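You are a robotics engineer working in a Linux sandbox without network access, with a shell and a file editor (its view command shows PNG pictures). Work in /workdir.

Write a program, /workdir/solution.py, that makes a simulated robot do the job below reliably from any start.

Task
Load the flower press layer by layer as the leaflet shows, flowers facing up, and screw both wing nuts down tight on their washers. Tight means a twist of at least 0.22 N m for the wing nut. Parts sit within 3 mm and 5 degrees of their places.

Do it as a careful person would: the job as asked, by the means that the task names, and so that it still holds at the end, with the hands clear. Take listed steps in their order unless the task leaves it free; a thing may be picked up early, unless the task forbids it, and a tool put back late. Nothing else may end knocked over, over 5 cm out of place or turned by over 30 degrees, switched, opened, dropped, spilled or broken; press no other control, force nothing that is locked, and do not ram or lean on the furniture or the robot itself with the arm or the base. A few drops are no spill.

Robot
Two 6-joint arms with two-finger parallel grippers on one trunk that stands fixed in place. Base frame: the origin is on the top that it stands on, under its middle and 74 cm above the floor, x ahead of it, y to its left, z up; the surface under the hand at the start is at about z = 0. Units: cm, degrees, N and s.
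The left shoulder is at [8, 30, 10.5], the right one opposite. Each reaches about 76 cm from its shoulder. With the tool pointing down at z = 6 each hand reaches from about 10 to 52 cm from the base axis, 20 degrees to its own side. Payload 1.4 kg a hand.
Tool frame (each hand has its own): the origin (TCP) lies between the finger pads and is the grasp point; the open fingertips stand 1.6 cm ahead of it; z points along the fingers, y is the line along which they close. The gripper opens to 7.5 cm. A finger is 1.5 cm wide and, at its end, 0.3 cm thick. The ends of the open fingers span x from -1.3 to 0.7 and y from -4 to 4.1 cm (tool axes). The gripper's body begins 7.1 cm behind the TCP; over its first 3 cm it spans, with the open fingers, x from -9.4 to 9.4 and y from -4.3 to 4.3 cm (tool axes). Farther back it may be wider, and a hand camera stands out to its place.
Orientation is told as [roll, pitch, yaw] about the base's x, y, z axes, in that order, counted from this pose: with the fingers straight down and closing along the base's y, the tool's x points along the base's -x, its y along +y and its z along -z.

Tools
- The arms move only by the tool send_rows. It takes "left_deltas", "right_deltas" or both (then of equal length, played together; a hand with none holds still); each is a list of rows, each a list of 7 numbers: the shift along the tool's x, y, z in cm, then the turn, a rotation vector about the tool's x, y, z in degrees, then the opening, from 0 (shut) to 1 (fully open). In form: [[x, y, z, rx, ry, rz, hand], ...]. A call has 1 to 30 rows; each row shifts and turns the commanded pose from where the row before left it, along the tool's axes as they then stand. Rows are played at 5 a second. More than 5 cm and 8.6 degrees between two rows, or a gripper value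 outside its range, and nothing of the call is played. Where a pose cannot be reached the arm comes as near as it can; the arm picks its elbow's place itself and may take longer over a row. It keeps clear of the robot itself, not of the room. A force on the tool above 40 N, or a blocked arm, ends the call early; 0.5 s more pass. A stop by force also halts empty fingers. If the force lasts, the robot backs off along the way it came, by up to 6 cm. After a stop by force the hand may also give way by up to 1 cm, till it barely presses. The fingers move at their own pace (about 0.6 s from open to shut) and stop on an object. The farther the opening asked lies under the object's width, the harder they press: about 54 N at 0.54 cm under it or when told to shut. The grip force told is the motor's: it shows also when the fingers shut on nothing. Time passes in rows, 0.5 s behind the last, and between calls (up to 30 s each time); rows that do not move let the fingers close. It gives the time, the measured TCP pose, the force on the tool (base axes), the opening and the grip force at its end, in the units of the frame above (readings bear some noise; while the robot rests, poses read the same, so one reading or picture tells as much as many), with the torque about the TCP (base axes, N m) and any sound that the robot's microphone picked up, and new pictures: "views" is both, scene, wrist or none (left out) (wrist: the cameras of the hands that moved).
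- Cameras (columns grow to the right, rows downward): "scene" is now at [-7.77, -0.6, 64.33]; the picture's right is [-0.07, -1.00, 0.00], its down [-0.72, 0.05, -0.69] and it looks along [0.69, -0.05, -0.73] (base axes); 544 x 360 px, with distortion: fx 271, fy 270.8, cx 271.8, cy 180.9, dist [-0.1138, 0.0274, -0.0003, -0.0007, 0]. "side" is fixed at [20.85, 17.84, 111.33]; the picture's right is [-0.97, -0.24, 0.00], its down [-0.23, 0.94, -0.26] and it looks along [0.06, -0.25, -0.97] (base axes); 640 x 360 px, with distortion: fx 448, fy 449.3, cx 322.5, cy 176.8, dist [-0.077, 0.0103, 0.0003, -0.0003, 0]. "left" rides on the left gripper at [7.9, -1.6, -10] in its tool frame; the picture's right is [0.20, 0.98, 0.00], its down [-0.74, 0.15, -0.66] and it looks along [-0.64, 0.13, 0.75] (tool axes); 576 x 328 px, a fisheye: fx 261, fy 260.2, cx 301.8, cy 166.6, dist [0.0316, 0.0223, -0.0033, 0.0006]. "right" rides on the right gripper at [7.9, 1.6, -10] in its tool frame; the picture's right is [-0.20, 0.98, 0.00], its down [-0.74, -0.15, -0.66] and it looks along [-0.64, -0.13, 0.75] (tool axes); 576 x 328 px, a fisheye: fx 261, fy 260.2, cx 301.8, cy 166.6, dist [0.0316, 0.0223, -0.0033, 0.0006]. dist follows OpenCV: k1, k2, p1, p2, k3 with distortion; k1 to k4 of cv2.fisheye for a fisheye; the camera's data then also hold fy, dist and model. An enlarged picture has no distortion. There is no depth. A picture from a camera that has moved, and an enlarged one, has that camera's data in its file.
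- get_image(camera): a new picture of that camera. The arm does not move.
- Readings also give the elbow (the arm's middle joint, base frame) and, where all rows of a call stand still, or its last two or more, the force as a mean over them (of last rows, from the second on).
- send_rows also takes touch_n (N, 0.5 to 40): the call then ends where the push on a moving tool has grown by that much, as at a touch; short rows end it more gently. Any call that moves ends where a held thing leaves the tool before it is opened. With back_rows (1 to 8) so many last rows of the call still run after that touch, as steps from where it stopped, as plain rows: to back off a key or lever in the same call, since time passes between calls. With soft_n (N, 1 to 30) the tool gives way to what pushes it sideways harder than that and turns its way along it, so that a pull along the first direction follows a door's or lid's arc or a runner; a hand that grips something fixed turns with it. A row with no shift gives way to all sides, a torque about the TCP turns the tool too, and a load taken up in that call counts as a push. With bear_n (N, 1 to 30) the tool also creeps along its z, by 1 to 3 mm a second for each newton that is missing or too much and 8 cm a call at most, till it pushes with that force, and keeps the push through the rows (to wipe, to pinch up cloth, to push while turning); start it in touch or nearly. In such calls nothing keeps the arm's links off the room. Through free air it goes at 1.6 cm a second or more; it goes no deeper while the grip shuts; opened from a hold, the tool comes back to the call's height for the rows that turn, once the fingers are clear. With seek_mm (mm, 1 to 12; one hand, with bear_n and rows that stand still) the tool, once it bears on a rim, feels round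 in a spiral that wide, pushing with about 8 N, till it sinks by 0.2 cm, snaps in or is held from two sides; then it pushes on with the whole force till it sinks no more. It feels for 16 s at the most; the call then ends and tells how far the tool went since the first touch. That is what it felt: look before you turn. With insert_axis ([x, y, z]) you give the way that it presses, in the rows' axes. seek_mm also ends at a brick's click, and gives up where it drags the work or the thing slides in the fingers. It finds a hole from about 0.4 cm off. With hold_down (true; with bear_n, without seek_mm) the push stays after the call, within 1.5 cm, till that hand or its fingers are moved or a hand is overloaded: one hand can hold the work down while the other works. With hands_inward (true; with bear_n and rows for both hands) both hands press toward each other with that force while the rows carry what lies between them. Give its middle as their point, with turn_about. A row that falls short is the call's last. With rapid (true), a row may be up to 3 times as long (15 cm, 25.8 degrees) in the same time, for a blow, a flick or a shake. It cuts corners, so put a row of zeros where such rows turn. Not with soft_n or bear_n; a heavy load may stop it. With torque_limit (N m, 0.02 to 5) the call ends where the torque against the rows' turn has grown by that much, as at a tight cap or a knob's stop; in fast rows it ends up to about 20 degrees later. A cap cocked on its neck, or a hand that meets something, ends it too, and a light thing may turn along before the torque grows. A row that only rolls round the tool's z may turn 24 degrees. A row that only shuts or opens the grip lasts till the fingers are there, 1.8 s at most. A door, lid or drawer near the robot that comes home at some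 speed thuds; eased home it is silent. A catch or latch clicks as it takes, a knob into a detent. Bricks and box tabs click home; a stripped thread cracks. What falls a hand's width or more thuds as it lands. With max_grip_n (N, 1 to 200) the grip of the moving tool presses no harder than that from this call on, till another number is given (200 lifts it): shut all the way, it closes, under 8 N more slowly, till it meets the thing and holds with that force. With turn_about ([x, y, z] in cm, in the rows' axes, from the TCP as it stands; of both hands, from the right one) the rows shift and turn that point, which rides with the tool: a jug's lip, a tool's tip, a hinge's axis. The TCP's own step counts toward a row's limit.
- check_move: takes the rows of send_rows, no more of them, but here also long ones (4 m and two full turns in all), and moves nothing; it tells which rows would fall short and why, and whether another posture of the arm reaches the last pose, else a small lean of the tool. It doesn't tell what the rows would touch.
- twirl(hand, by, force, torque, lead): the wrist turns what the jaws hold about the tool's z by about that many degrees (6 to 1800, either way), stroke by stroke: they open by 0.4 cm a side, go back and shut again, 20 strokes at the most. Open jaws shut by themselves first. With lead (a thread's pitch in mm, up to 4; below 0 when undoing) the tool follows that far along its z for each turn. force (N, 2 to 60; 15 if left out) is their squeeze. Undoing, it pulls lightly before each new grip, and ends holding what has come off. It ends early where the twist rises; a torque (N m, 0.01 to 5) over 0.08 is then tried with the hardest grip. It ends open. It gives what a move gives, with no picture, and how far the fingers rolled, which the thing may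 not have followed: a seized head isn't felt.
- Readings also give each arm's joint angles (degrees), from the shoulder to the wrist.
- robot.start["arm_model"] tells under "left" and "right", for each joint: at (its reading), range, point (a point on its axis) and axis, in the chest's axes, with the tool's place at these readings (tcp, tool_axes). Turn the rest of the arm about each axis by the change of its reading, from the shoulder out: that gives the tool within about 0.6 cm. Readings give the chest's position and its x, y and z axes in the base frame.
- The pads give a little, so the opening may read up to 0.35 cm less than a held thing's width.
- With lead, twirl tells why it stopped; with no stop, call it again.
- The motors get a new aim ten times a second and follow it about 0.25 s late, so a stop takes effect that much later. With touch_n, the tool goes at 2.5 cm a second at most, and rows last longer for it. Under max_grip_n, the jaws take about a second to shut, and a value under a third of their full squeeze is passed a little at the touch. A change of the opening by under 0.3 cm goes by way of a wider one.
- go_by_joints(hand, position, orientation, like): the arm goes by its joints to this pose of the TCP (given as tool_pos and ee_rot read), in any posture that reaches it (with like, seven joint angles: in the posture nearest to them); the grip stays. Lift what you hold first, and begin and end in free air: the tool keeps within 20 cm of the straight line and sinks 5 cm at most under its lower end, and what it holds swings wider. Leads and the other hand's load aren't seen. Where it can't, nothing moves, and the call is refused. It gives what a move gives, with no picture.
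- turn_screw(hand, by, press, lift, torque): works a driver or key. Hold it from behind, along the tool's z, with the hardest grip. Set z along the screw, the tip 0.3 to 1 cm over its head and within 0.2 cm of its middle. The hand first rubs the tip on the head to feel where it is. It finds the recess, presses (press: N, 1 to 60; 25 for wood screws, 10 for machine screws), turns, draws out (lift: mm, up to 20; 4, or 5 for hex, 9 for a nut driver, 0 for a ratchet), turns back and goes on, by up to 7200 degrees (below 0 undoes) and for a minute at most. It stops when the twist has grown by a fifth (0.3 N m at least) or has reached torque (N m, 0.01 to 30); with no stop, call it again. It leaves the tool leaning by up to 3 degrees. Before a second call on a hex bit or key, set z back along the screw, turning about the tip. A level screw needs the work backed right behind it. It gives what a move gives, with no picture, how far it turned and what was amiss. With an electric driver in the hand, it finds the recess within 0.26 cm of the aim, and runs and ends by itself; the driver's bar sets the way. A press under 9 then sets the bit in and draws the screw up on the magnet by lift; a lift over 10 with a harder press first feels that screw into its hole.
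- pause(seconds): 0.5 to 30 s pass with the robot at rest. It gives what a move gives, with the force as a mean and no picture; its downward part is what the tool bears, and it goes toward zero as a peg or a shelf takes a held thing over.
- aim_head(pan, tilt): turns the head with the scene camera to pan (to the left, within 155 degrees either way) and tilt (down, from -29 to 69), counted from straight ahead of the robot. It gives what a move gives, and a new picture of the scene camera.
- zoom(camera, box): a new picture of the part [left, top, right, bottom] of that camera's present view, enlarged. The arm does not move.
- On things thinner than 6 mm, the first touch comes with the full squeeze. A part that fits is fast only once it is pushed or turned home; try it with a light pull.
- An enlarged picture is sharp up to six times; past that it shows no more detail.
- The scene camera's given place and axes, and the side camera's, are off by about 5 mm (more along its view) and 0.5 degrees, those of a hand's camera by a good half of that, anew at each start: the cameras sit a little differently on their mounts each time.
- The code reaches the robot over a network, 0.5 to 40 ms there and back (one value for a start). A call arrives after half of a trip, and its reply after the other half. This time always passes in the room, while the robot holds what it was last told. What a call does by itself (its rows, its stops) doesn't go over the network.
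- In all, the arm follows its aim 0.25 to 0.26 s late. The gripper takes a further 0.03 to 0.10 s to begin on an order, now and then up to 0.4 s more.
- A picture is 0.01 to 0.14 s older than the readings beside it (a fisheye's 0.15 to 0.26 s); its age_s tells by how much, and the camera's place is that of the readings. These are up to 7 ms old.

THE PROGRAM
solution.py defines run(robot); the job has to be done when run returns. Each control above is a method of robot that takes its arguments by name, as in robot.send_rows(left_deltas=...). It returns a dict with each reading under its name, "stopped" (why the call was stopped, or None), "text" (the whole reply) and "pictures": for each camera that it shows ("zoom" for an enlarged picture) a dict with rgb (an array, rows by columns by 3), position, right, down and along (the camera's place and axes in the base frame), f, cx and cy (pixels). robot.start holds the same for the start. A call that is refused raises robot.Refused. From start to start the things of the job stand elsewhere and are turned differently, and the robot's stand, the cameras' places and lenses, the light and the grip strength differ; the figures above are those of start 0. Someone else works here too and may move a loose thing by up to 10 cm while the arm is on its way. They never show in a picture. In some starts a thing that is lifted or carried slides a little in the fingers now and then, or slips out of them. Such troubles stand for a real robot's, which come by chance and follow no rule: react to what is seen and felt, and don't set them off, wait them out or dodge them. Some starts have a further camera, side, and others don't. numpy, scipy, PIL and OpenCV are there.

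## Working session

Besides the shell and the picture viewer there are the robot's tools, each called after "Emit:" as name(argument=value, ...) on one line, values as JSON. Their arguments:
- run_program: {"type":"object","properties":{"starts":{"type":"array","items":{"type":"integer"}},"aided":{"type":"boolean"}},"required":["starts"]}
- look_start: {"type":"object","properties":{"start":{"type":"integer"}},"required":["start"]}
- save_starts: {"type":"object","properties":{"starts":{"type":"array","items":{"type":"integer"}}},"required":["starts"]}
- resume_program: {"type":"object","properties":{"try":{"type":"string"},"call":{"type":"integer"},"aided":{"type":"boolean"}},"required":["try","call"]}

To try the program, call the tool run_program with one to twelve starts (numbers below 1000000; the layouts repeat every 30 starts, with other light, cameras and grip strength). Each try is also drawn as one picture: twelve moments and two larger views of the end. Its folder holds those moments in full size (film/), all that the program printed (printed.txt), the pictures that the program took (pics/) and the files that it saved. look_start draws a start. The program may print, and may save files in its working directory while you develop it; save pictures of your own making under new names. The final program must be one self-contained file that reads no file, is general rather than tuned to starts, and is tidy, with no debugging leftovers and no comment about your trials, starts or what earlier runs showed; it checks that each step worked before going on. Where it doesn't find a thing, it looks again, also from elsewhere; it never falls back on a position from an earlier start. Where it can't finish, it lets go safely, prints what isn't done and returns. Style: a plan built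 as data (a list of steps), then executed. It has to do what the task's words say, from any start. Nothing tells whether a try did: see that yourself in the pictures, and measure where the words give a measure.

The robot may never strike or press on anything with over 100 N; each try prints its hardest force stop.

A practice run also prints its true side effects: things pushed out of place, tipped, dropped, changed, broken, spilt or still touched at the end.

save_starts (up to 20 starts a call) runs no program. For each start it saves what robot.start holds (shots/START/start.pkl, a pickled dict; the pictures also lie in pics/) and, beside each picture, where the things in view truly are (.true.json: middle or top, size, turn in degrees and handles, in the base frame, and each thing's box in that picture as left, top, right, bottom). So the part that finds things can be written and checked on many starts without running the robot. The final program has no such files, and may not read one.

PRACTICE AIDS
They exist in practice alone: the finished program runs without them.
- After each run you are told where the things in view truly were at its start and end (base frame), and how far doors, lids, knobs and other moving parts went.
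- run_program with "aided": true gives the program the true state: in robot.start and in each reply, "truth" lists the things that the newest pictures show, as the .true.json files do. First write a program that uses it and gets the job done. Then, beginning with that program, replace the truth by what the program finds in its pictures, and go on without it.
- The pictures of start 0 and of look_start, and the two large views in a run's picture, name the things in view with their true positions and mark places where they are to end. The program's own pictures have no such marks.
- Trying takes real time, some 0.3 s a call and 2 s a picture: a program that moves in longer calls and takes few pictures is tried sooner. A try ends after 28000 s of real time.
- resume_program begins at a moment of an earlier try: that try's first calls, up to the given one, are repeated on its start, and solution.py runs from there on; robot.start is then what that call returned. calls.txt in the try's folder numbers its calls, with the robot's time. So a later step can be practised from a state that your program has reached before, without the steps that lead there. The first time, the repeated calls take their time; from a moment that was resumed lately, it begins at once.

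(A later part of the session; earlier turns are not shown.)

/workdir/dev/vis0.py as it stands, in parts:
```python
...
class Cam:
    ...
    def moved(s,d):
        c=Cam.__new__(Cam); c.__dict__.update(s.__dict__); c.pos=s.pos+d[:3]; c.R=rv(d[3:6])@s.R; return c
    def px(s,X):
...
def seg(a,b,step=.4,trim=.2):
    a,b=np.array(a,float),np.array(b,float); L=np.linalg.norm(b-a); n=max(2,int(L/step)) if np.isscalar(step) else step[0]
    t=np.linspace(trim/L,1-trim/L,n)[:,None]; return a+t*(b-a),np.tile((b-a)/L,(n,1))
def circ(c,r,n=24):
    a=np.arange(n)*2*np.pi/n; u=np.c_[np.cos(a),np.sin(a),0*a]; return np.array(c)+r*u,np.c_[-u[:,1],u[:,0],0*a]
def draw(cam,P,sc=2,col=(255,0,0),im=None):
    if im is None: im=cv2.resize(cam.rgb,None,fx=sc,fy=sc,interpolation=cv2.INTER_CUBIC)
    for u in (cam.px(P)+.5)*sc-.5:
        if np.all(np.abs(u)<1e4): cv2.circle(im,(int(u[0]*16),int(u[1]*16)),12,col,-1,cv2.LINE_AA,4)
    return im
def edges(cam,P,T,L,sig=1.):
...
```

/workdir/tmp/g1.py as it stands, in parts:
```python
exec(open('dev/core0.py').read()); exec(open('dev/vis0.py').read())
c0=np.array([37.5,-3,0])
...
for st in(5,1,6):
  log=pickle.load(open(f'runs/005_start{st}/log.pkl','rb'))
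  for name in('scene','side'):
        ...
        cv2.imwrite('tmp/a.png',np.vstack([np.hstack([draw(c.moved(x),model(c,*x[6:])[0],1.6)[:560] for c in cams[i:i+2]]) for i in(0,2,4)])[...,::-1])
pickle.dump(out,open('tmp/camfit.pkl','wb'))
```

View /workdir/tmp/a.png

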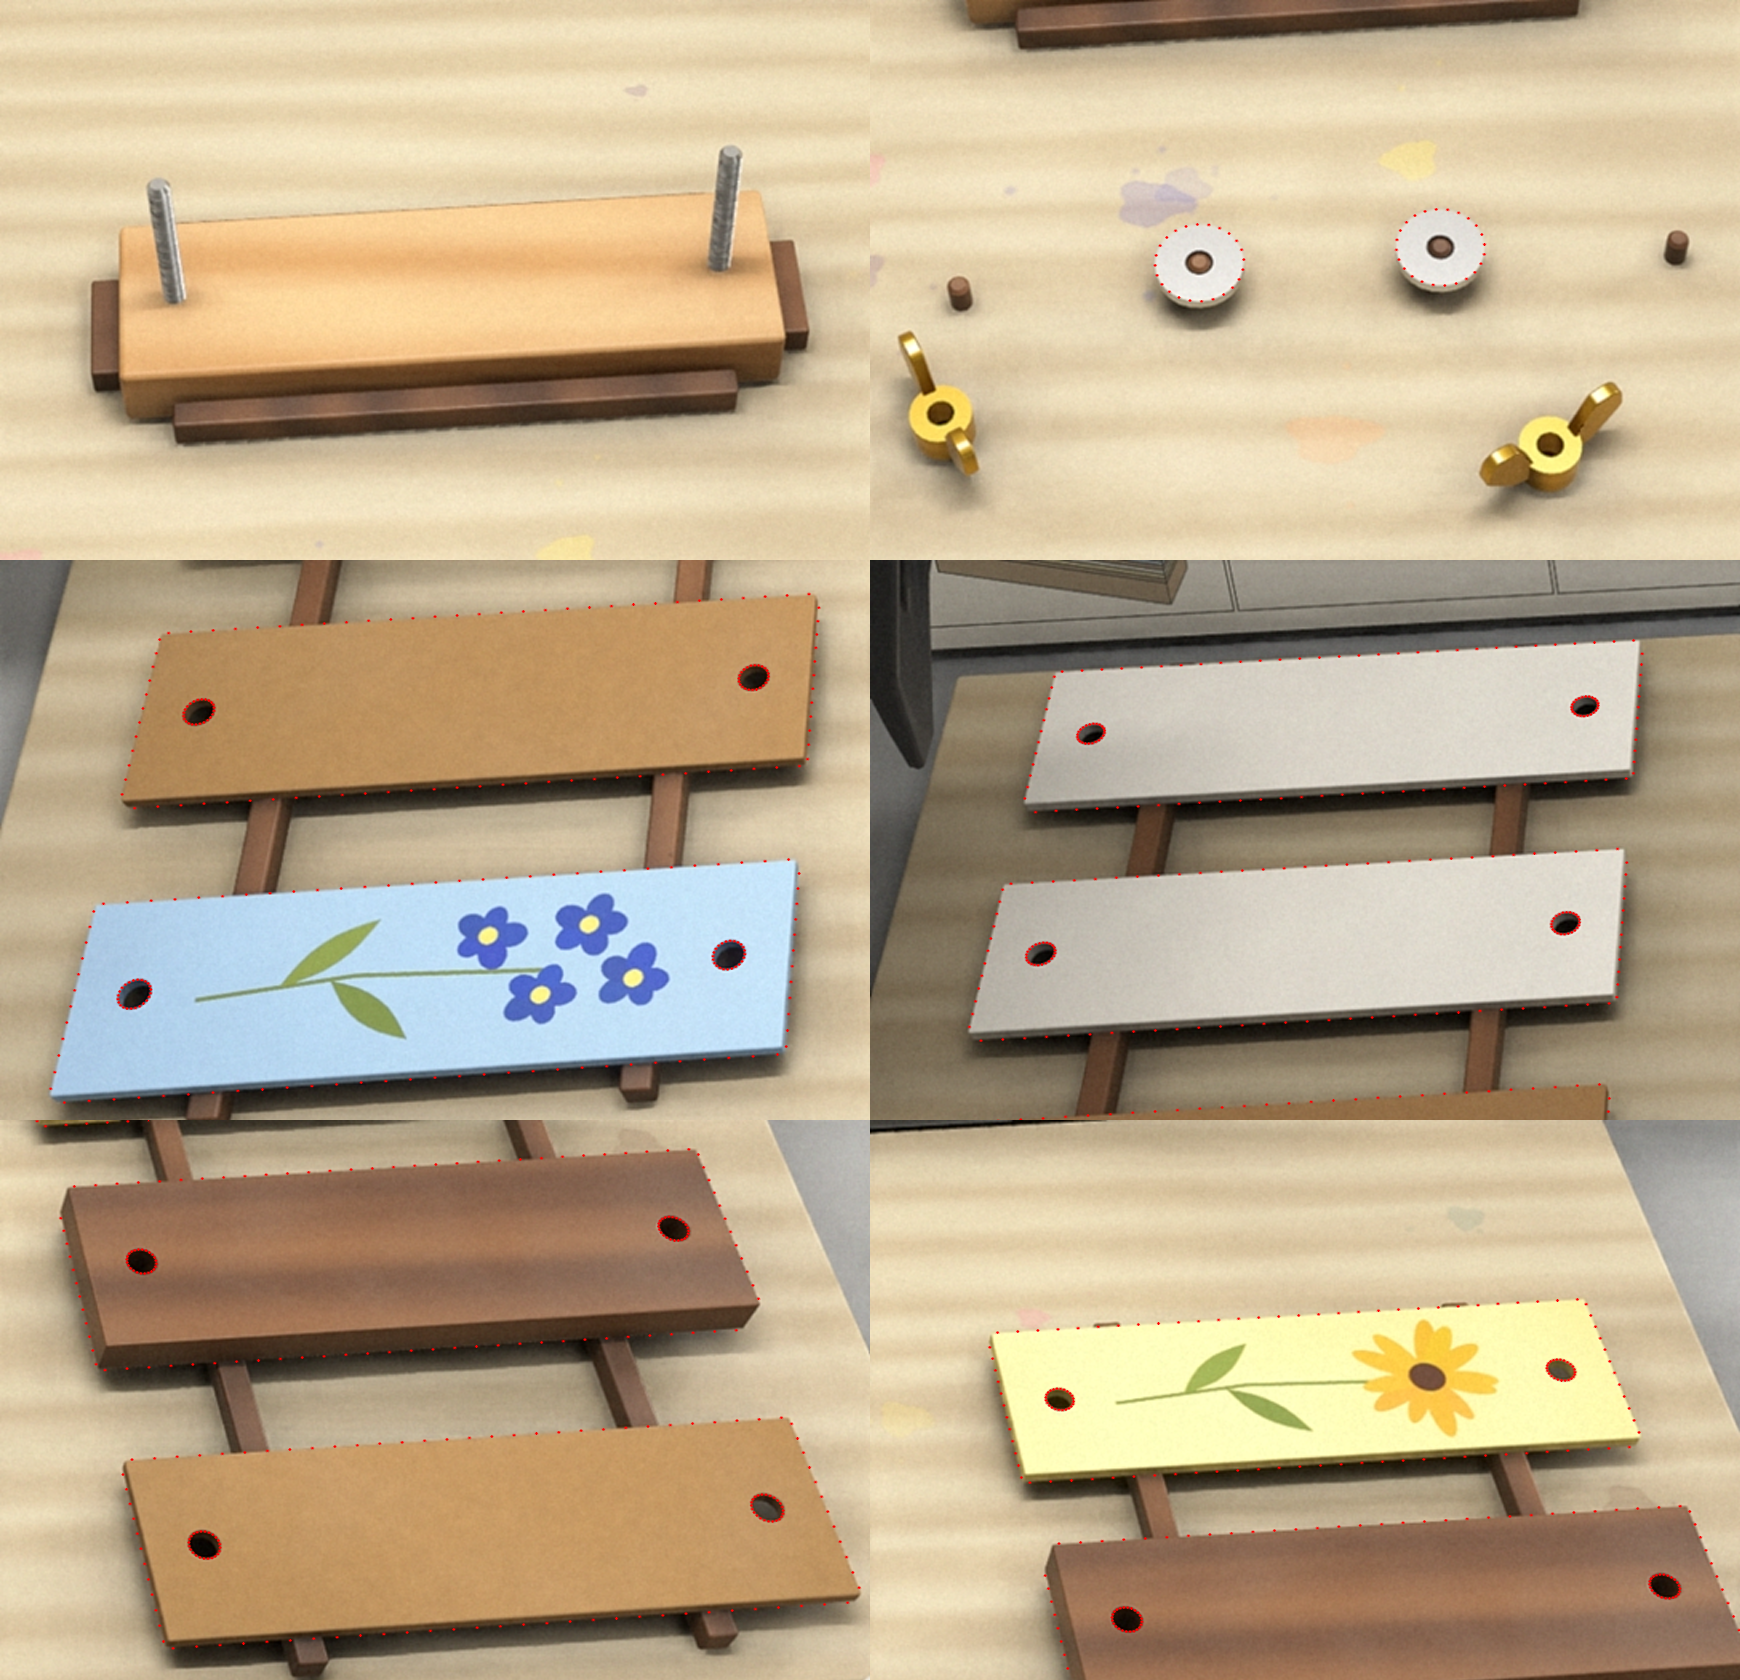

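```bash
cd /workdir; cat > tmp/g2.py <<'E'
exec(open('dev/core0.py').read()); exec(open('dev/vis0.py').read())
c0=np.array([37.5,-3,0]); CF=pickle.load(open('tmp/camfit.pkl','rb'))
strips=[(-15,25.5,3),(-6.8,25.5,3),(1.4,25.5,3),(9.6,25.5,3),(-15,-25.5,3),(-6.8,-25.5,3.8),(1.4,-25.5,3)]
G=dict(zb=3.4,bw=2.6,bl=8.8,fx0=2.7,fx1=3.3,fy=7.0,fz=2.6,ey0=8.9,ey1=9.5,ex=1.55,ry=5.28,rw=.35,rx0=-18.4,rx1=13.0,rx2=4.8,py=9.,pr=.25,pz=2.6,br=.3,tr=.18,tz=8.5,wz=3.,wr=1.1,whr=.35,bx0=-19.5,bx1=13.5,by=38.,bz=1.8,hy=7.3)
def boxes(g):
    B=[([-g['bw'],-g['bl'],1.8],[g['bw'],g['bl'],g['zb']])]
    for s in(-1,1):
        B.append(([min(s*g['fx0'],s*g['fx1']),-g['fy'],1.8],[max(s*g['fx0'],s*g['fx1']),g['fy'],g['fz']]))
        B.append(([-g['ex'],min(s*g['ey0'],s*g['ey1']),1.8],[g['ex'],max(s*g['ey0'],s*g['ey1']),g['fz']]))
        for t in(-1,1):
            y=s*25.5+t*g['ry']; B.append(([g['rx0'],y-g['rw'],1.8],[g['rx1'] if s>0 else g['rx2'],y+g['rw'],2.6]))
    B.append(([g['bx0'],-g['by'],0],[g['bx1'],g['by'],g['bz']]))
    for x,y,z in strips: B.append(([x-2.6,y-8.8,2.6],[x+2.6,y+8.8,z]))
    return [(np.array(a)+c0,np.array(b)+c0) for a,b in B]
B0=boxes(G)
def model(cam,g):
    E=[]
    for (lo,hi),(l0,h0) in zip(boxes(g),B0):
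        lh=np.array([lo,hi]); vis=np.array([cam.pos<l0,cam.pos>h0])
        for a in range(3):
            b,c=(a+1)%3,(a+2)%3
            for i in(0,1):
                for j in(0,1):
                    if vis[i,b]!=vis[j,c]:
                        p=np.zeros(3);p[b]=lh[i,b];p[c]=lh[j,c];q=p.copy();p[a]=lo[a];q[a]=hi[a]
                        E.append(seg(p,q,[max(2,int((h0[a]-l0[a])/.35))],.15))
    def cyl(c,r,z0,z1):
        v=cam.pos-c; n=np.array([-v[1],v[0],0]); n/=np.linalg.norm(n)
        for s in(-1,1): E.append(seg(c+s*r*n+[0,0,z0],c+s*r*n+[0,0,z1],[10],.1))
    for s in(-1,1):
        c=c0+[0,s*g['hy'],0]; cyl(c,g['br'],3.8,8.3); E.append(circ(c+[0,0,g['tz']],g['tr'],12))
        cyl(c0+[-11,s*g['py'],0],g['pr'],1.8,2.4); E.append(circ(c0+[-11,s*g['py'],g['pz']],g['pr']*.7,12))
        E.append(circ(c0+[-11,3*s,g['wz']],g['wr'])); E.append(circ(c0+[-11,3*s,g['wz']],g['whr']))
    return np.vstack([e[0] for e in E]),np.vstack([e[1] for e in E])
def hidden(cam,P,g):
    d=cam.pos-P; h=np.zeros(len(P),bool)
    for lo,hi in boxes(g):
        a=(lo+.02-P)/d; b=(hi-.02-P)/d; t0=np.minimum(a,b).max(1); t1=np.maximum(a,b).min(1); h|=(t1>t0)&(t1>0)
    return h
cams=[];grp=[];X=[]
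for st in(5,1,6):
  log=pickle.load(open(f'runs/005_start{st}/log.pkl','rb'))
  for name in('scene','side'):
    for l in log:
        if l[0]=='zoom' and l[1]==name: cams.append(Cam(l[3])); grp.append(len(X))
    X.append(CF[st,name][:6])
keys=list(G); x=np.r_[[G[k] for k in keys],np.ravel(X)]; x0=x.copy(); n=len(keys)
for L in(6,4,2.5,2):
    g=dict(zip(keys,x)); M=[]
    for c,k in zip(cams,grp):
        cm=c.moved(x[n+6*k:n+6*k+6]); P,T=model(c,g); u,nn,ok,b=edges(cm,P,T,L); M.append((u,nn,ok&~hidden(cm,P,g)))
    def res(y):
        g=dict(zip(keys,y)); mc={}
        for c,k in zip(cams,grp):
            if k not in mc: mc[k]=model(c,g)[0]
        return np.concatenate([(((c.moved(y[n+6*k:n+6*k+6]).px(mc[k])-m[0])*m[1]).sum(1))[m[2]] for c,k,m in zip(cams,grp,M)]+[(y-x0)[:n]*.5])
    r=least_squares(res,x,loss='cauchy',f_scale=L/5,max_nfev=4); x=r.x
    print({k:round(float(v),3) for k,v in zip(keys,x)},np.median(np.abs(r.fun)))
g=dict(zip(keys,x)); ims=[]
for i in(0,1,6,7):
    c=cams[i];k=grp[i];cm=c.moved(x[n+6*k:n+6*k+6]);P=model(c,g)[0]; ims.append(draw(cm,P[~hidden(cm,P,g)],1.7)[:600,:920])
cv2.imwrite('tmp/a.png',np.vstack([np.hstack(ims[:2]),np.hstack(ims[2:])])[...,::-1])
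E
time python3 tmp/g2.py
```

```text
{'zb': 3.4, 'bw': 2.6, 'bl': 8.8, 'fx0': 2.7, 'fx1': 3.3, 'fy': 7.0, 'fz': 2.6, 'ey0': 8.9, 'ey1': 9.5, 'ex': 1.55, 'ry': 5.28, 'rw': 0.35, 'rx0': -18.4, 'rx1': 13.0, 'rx2': 4.8, 'py': 9.0, 'pr': 0.25, 'pz': 2.6, 'br': 0.3, 'tr': 0.18, 'tz': 8.5, 'wz': 3.0, 'wr': 1.1, 'whr': 0.35, 'bx0': -19.5, 'bx1': 13.5, 'by': 38.0, 'bz': 1.8, 'hy': 7.3} 0.9524003697350947
{'zb': 3.4, 'bw': 2.6, 'bl': 8.8, 'fx0': 2.7, 'fx1': 3.3, 'fy': 7.0, 'fz': 2.6, 'ey0': 8.9, 'ey1': 9.5, 'ex': 1.55, 'ry': 5.28, 'rw': 0.35, 'rx0': -18.4, 'rx1': 13.0, 'rx2': 4.8, 'py': 9.0, 'pr': 0.25, 'pz': 2.6, 'br': 0.3, 'tr': 0.18, 'tz': 8.5, 'wz': 3.0, 'wr': 1.1, 'whr': 0.35, 'bx0': -19.5, 'bx1': 13.5, 'by': 38.0, 'bz': 1.8, 'hy': 7.3} 0.7008087151139302
{'zb': 3.4, 'bw': 2.6, 'bl': 8.8, 'fx0': 2.7, 'fx1': 3.3, 'fy': 7.0, 'fz': 2.6, 'ey0': 8.9, 'ey1': 9.5, 'ex': 1.55, 'ry': 5.28, 'rw': 0.35, 'rx0': -18.4, 'rx1': 13.0, 'rx2': 4.8, 'py': 9.0, 'pr': 0.25, 'pz': 2.6, 'br': 0.3, 'tr': 0.18, 'tz': 8.5, 'wz': 3.0, 'wr': 1.1, 'whr': 0.35, 'bx0': -19.5, 'bx1': 13.5, 'by': 38.0, 'bz': 1.8, 'hy': 7.3} 0.5619318231926825
{'zb': 3.4, 'bw': 2.6, 'bl': 8.8, 'fx0': 2.7, 'fx1': 3.3, 'fy': 7.0, 'fz': 2.6, 'ey0': 8.9, 'ey1': 9.5, 'ex': 1.55, 'ry': 5.28, 'rw': 0.35, 'rx0': -18.4, 'rx1': 13.0, 'rx2': 4.8, 'py': 9.0, 'pr': 0.25, 'pz': 2.6, 'br': 0.3, 'tr': 0.18, 'tz': 8.5, 'wz': 3.0, 'wr': 1.1, 'whr': 0.35, 'bx0': -19.5, 'bx1': 13.5, 'by': 38.0, 'bz': 1.8, 'hy': 7.3} 0.4976107681317939
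real	0m13.355s
user	0m14.241s
sys	0m0.580s
```

View /workdir/tmp/a.png

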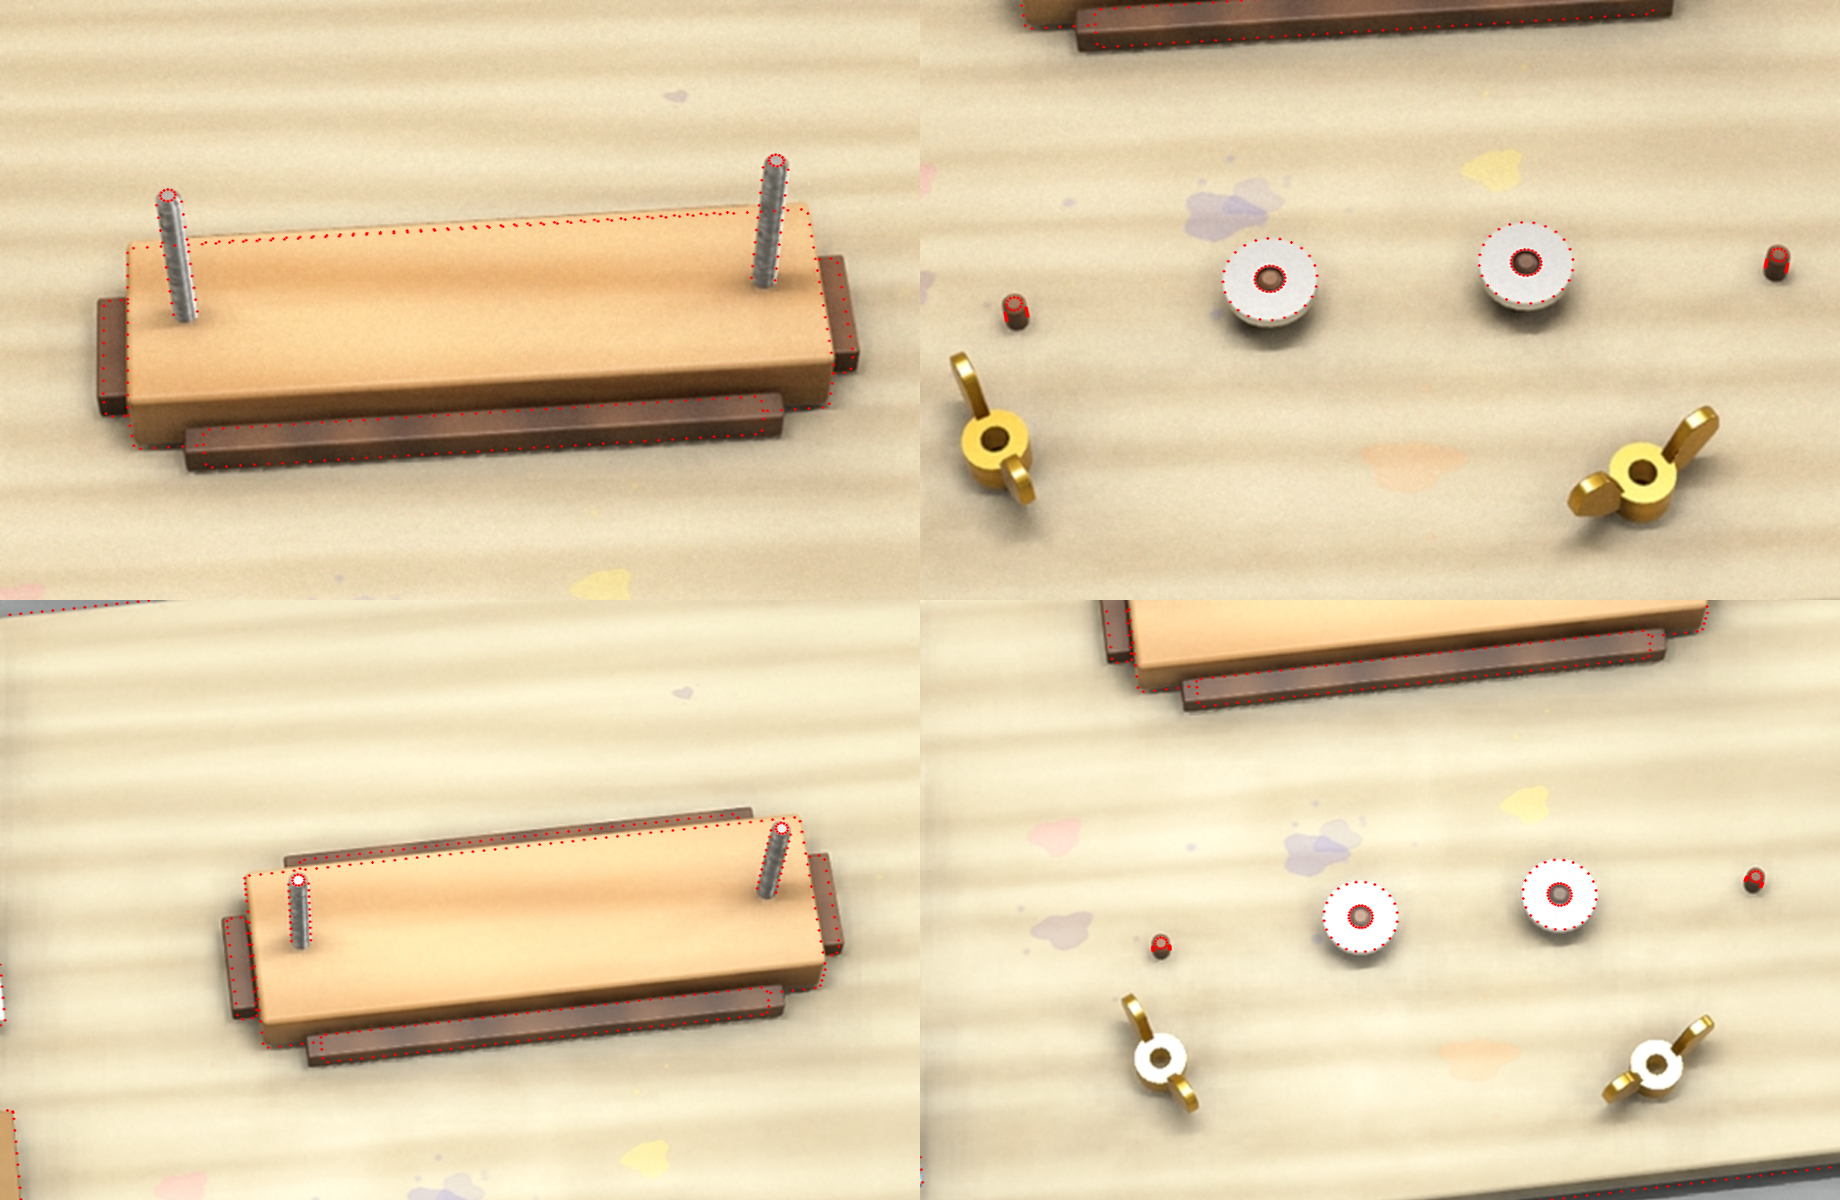

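```bash
cd /workdir; cat >> dev/vis0.py <<'E'
def gn(res,x,scale,it=3,eps=1e-3):
    x=np.array(x,float); r=res(x); J=np.array([(res(x+eps*e)-r)/eps for e in np.eye(len(x))]).T; d=np.zeros(len(x))
    for i in range(it*2):
        w=1/(1+((r+J@d)/scale)**2); H=J.T@(J*w[:,None])+1e-6*np.eye(len(x)); d=-np.linalg.solve(H,J.T@(w*r))
    return x+d,r+J@d,H
E
sed -i 's/zb=3.4/zb=3.6/; s/fx1=3.3,fy=7.0/fx1=3.48,fy=7.3/; s/ey1=9.5/ey1=9.68/; s/rw=.35/rw=.4/' tmp/g2.py
python3 - <<'E'
s=open('/workdir/tmp/g2.py').read()
s=s.replace("r=least_squares(res,x,loss='cauchy',f_scale=L/5,max_nfev=4); x=r.x","x,rr,H=gn(res,x,L/4)").replace("np.abs(r.fun)","np.abs(rr)").replace("for L in(6,4,2.5,2)","for L in(8,6,4,3,2,2)")
open('/workdir/tmp/g2.py','w').write(s)
E
python3 tmp/g2.py | tail -2
```

```text
{'zb': 3.899, 'bw': 2.492, 'bl': 8.756, 'fx0': 2.739, 'fx1': 3.472, 'fy': 7.471, 'fz': 2.702, 'ey0': 8.748, 'ey1': 9.665, 'ex': 1.567, 'ry': 5.206, 'rw': 0.366, 'rx0': -18.277, 'rx1': 12.418, 'rx2': 4.072, 'py': 9.002, 'pr': 0.273, 'pz': 2.753, 'br': 0.285, 'tr': 0.188, 'tz': 8.492, 'wz': 2.989, 'wr': 1.106, 'whr': 0.336, 'bx0': -19.469, 'bx1': 13.46, 'by': 37.976, 'bz': 1.711, 'hy': 7.307} 0.2896427739247083
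{'zb': 3.875, 'bw': 2.509, 'bl': 8.758, 'fx0': 2.738, 'fx1': 3.472, 'fy': 7.472, 'fz': 2.701, 'ey0': 8.748, 'ey1': 9.666, 'ex': 1.567, 'ry': 5.206, 'rw': 0.366, 'rx0': -18.276, 'rx1': 12.419, 'rx2': 4.073, 'py': 9.002, 'pr': 0.272, 'pz': 2.754, 'br': 0.286, 'tr': 0.188, 'tz': 8.492, 'wz': 2.99, 'wr': 1.107, 'whr': 0.336, 'bx0': -19.468, 'bx1': 13.462, 'by': 37.977, 'bz': 1.709, 'hy': 7.307} 0.28289222725340457
```

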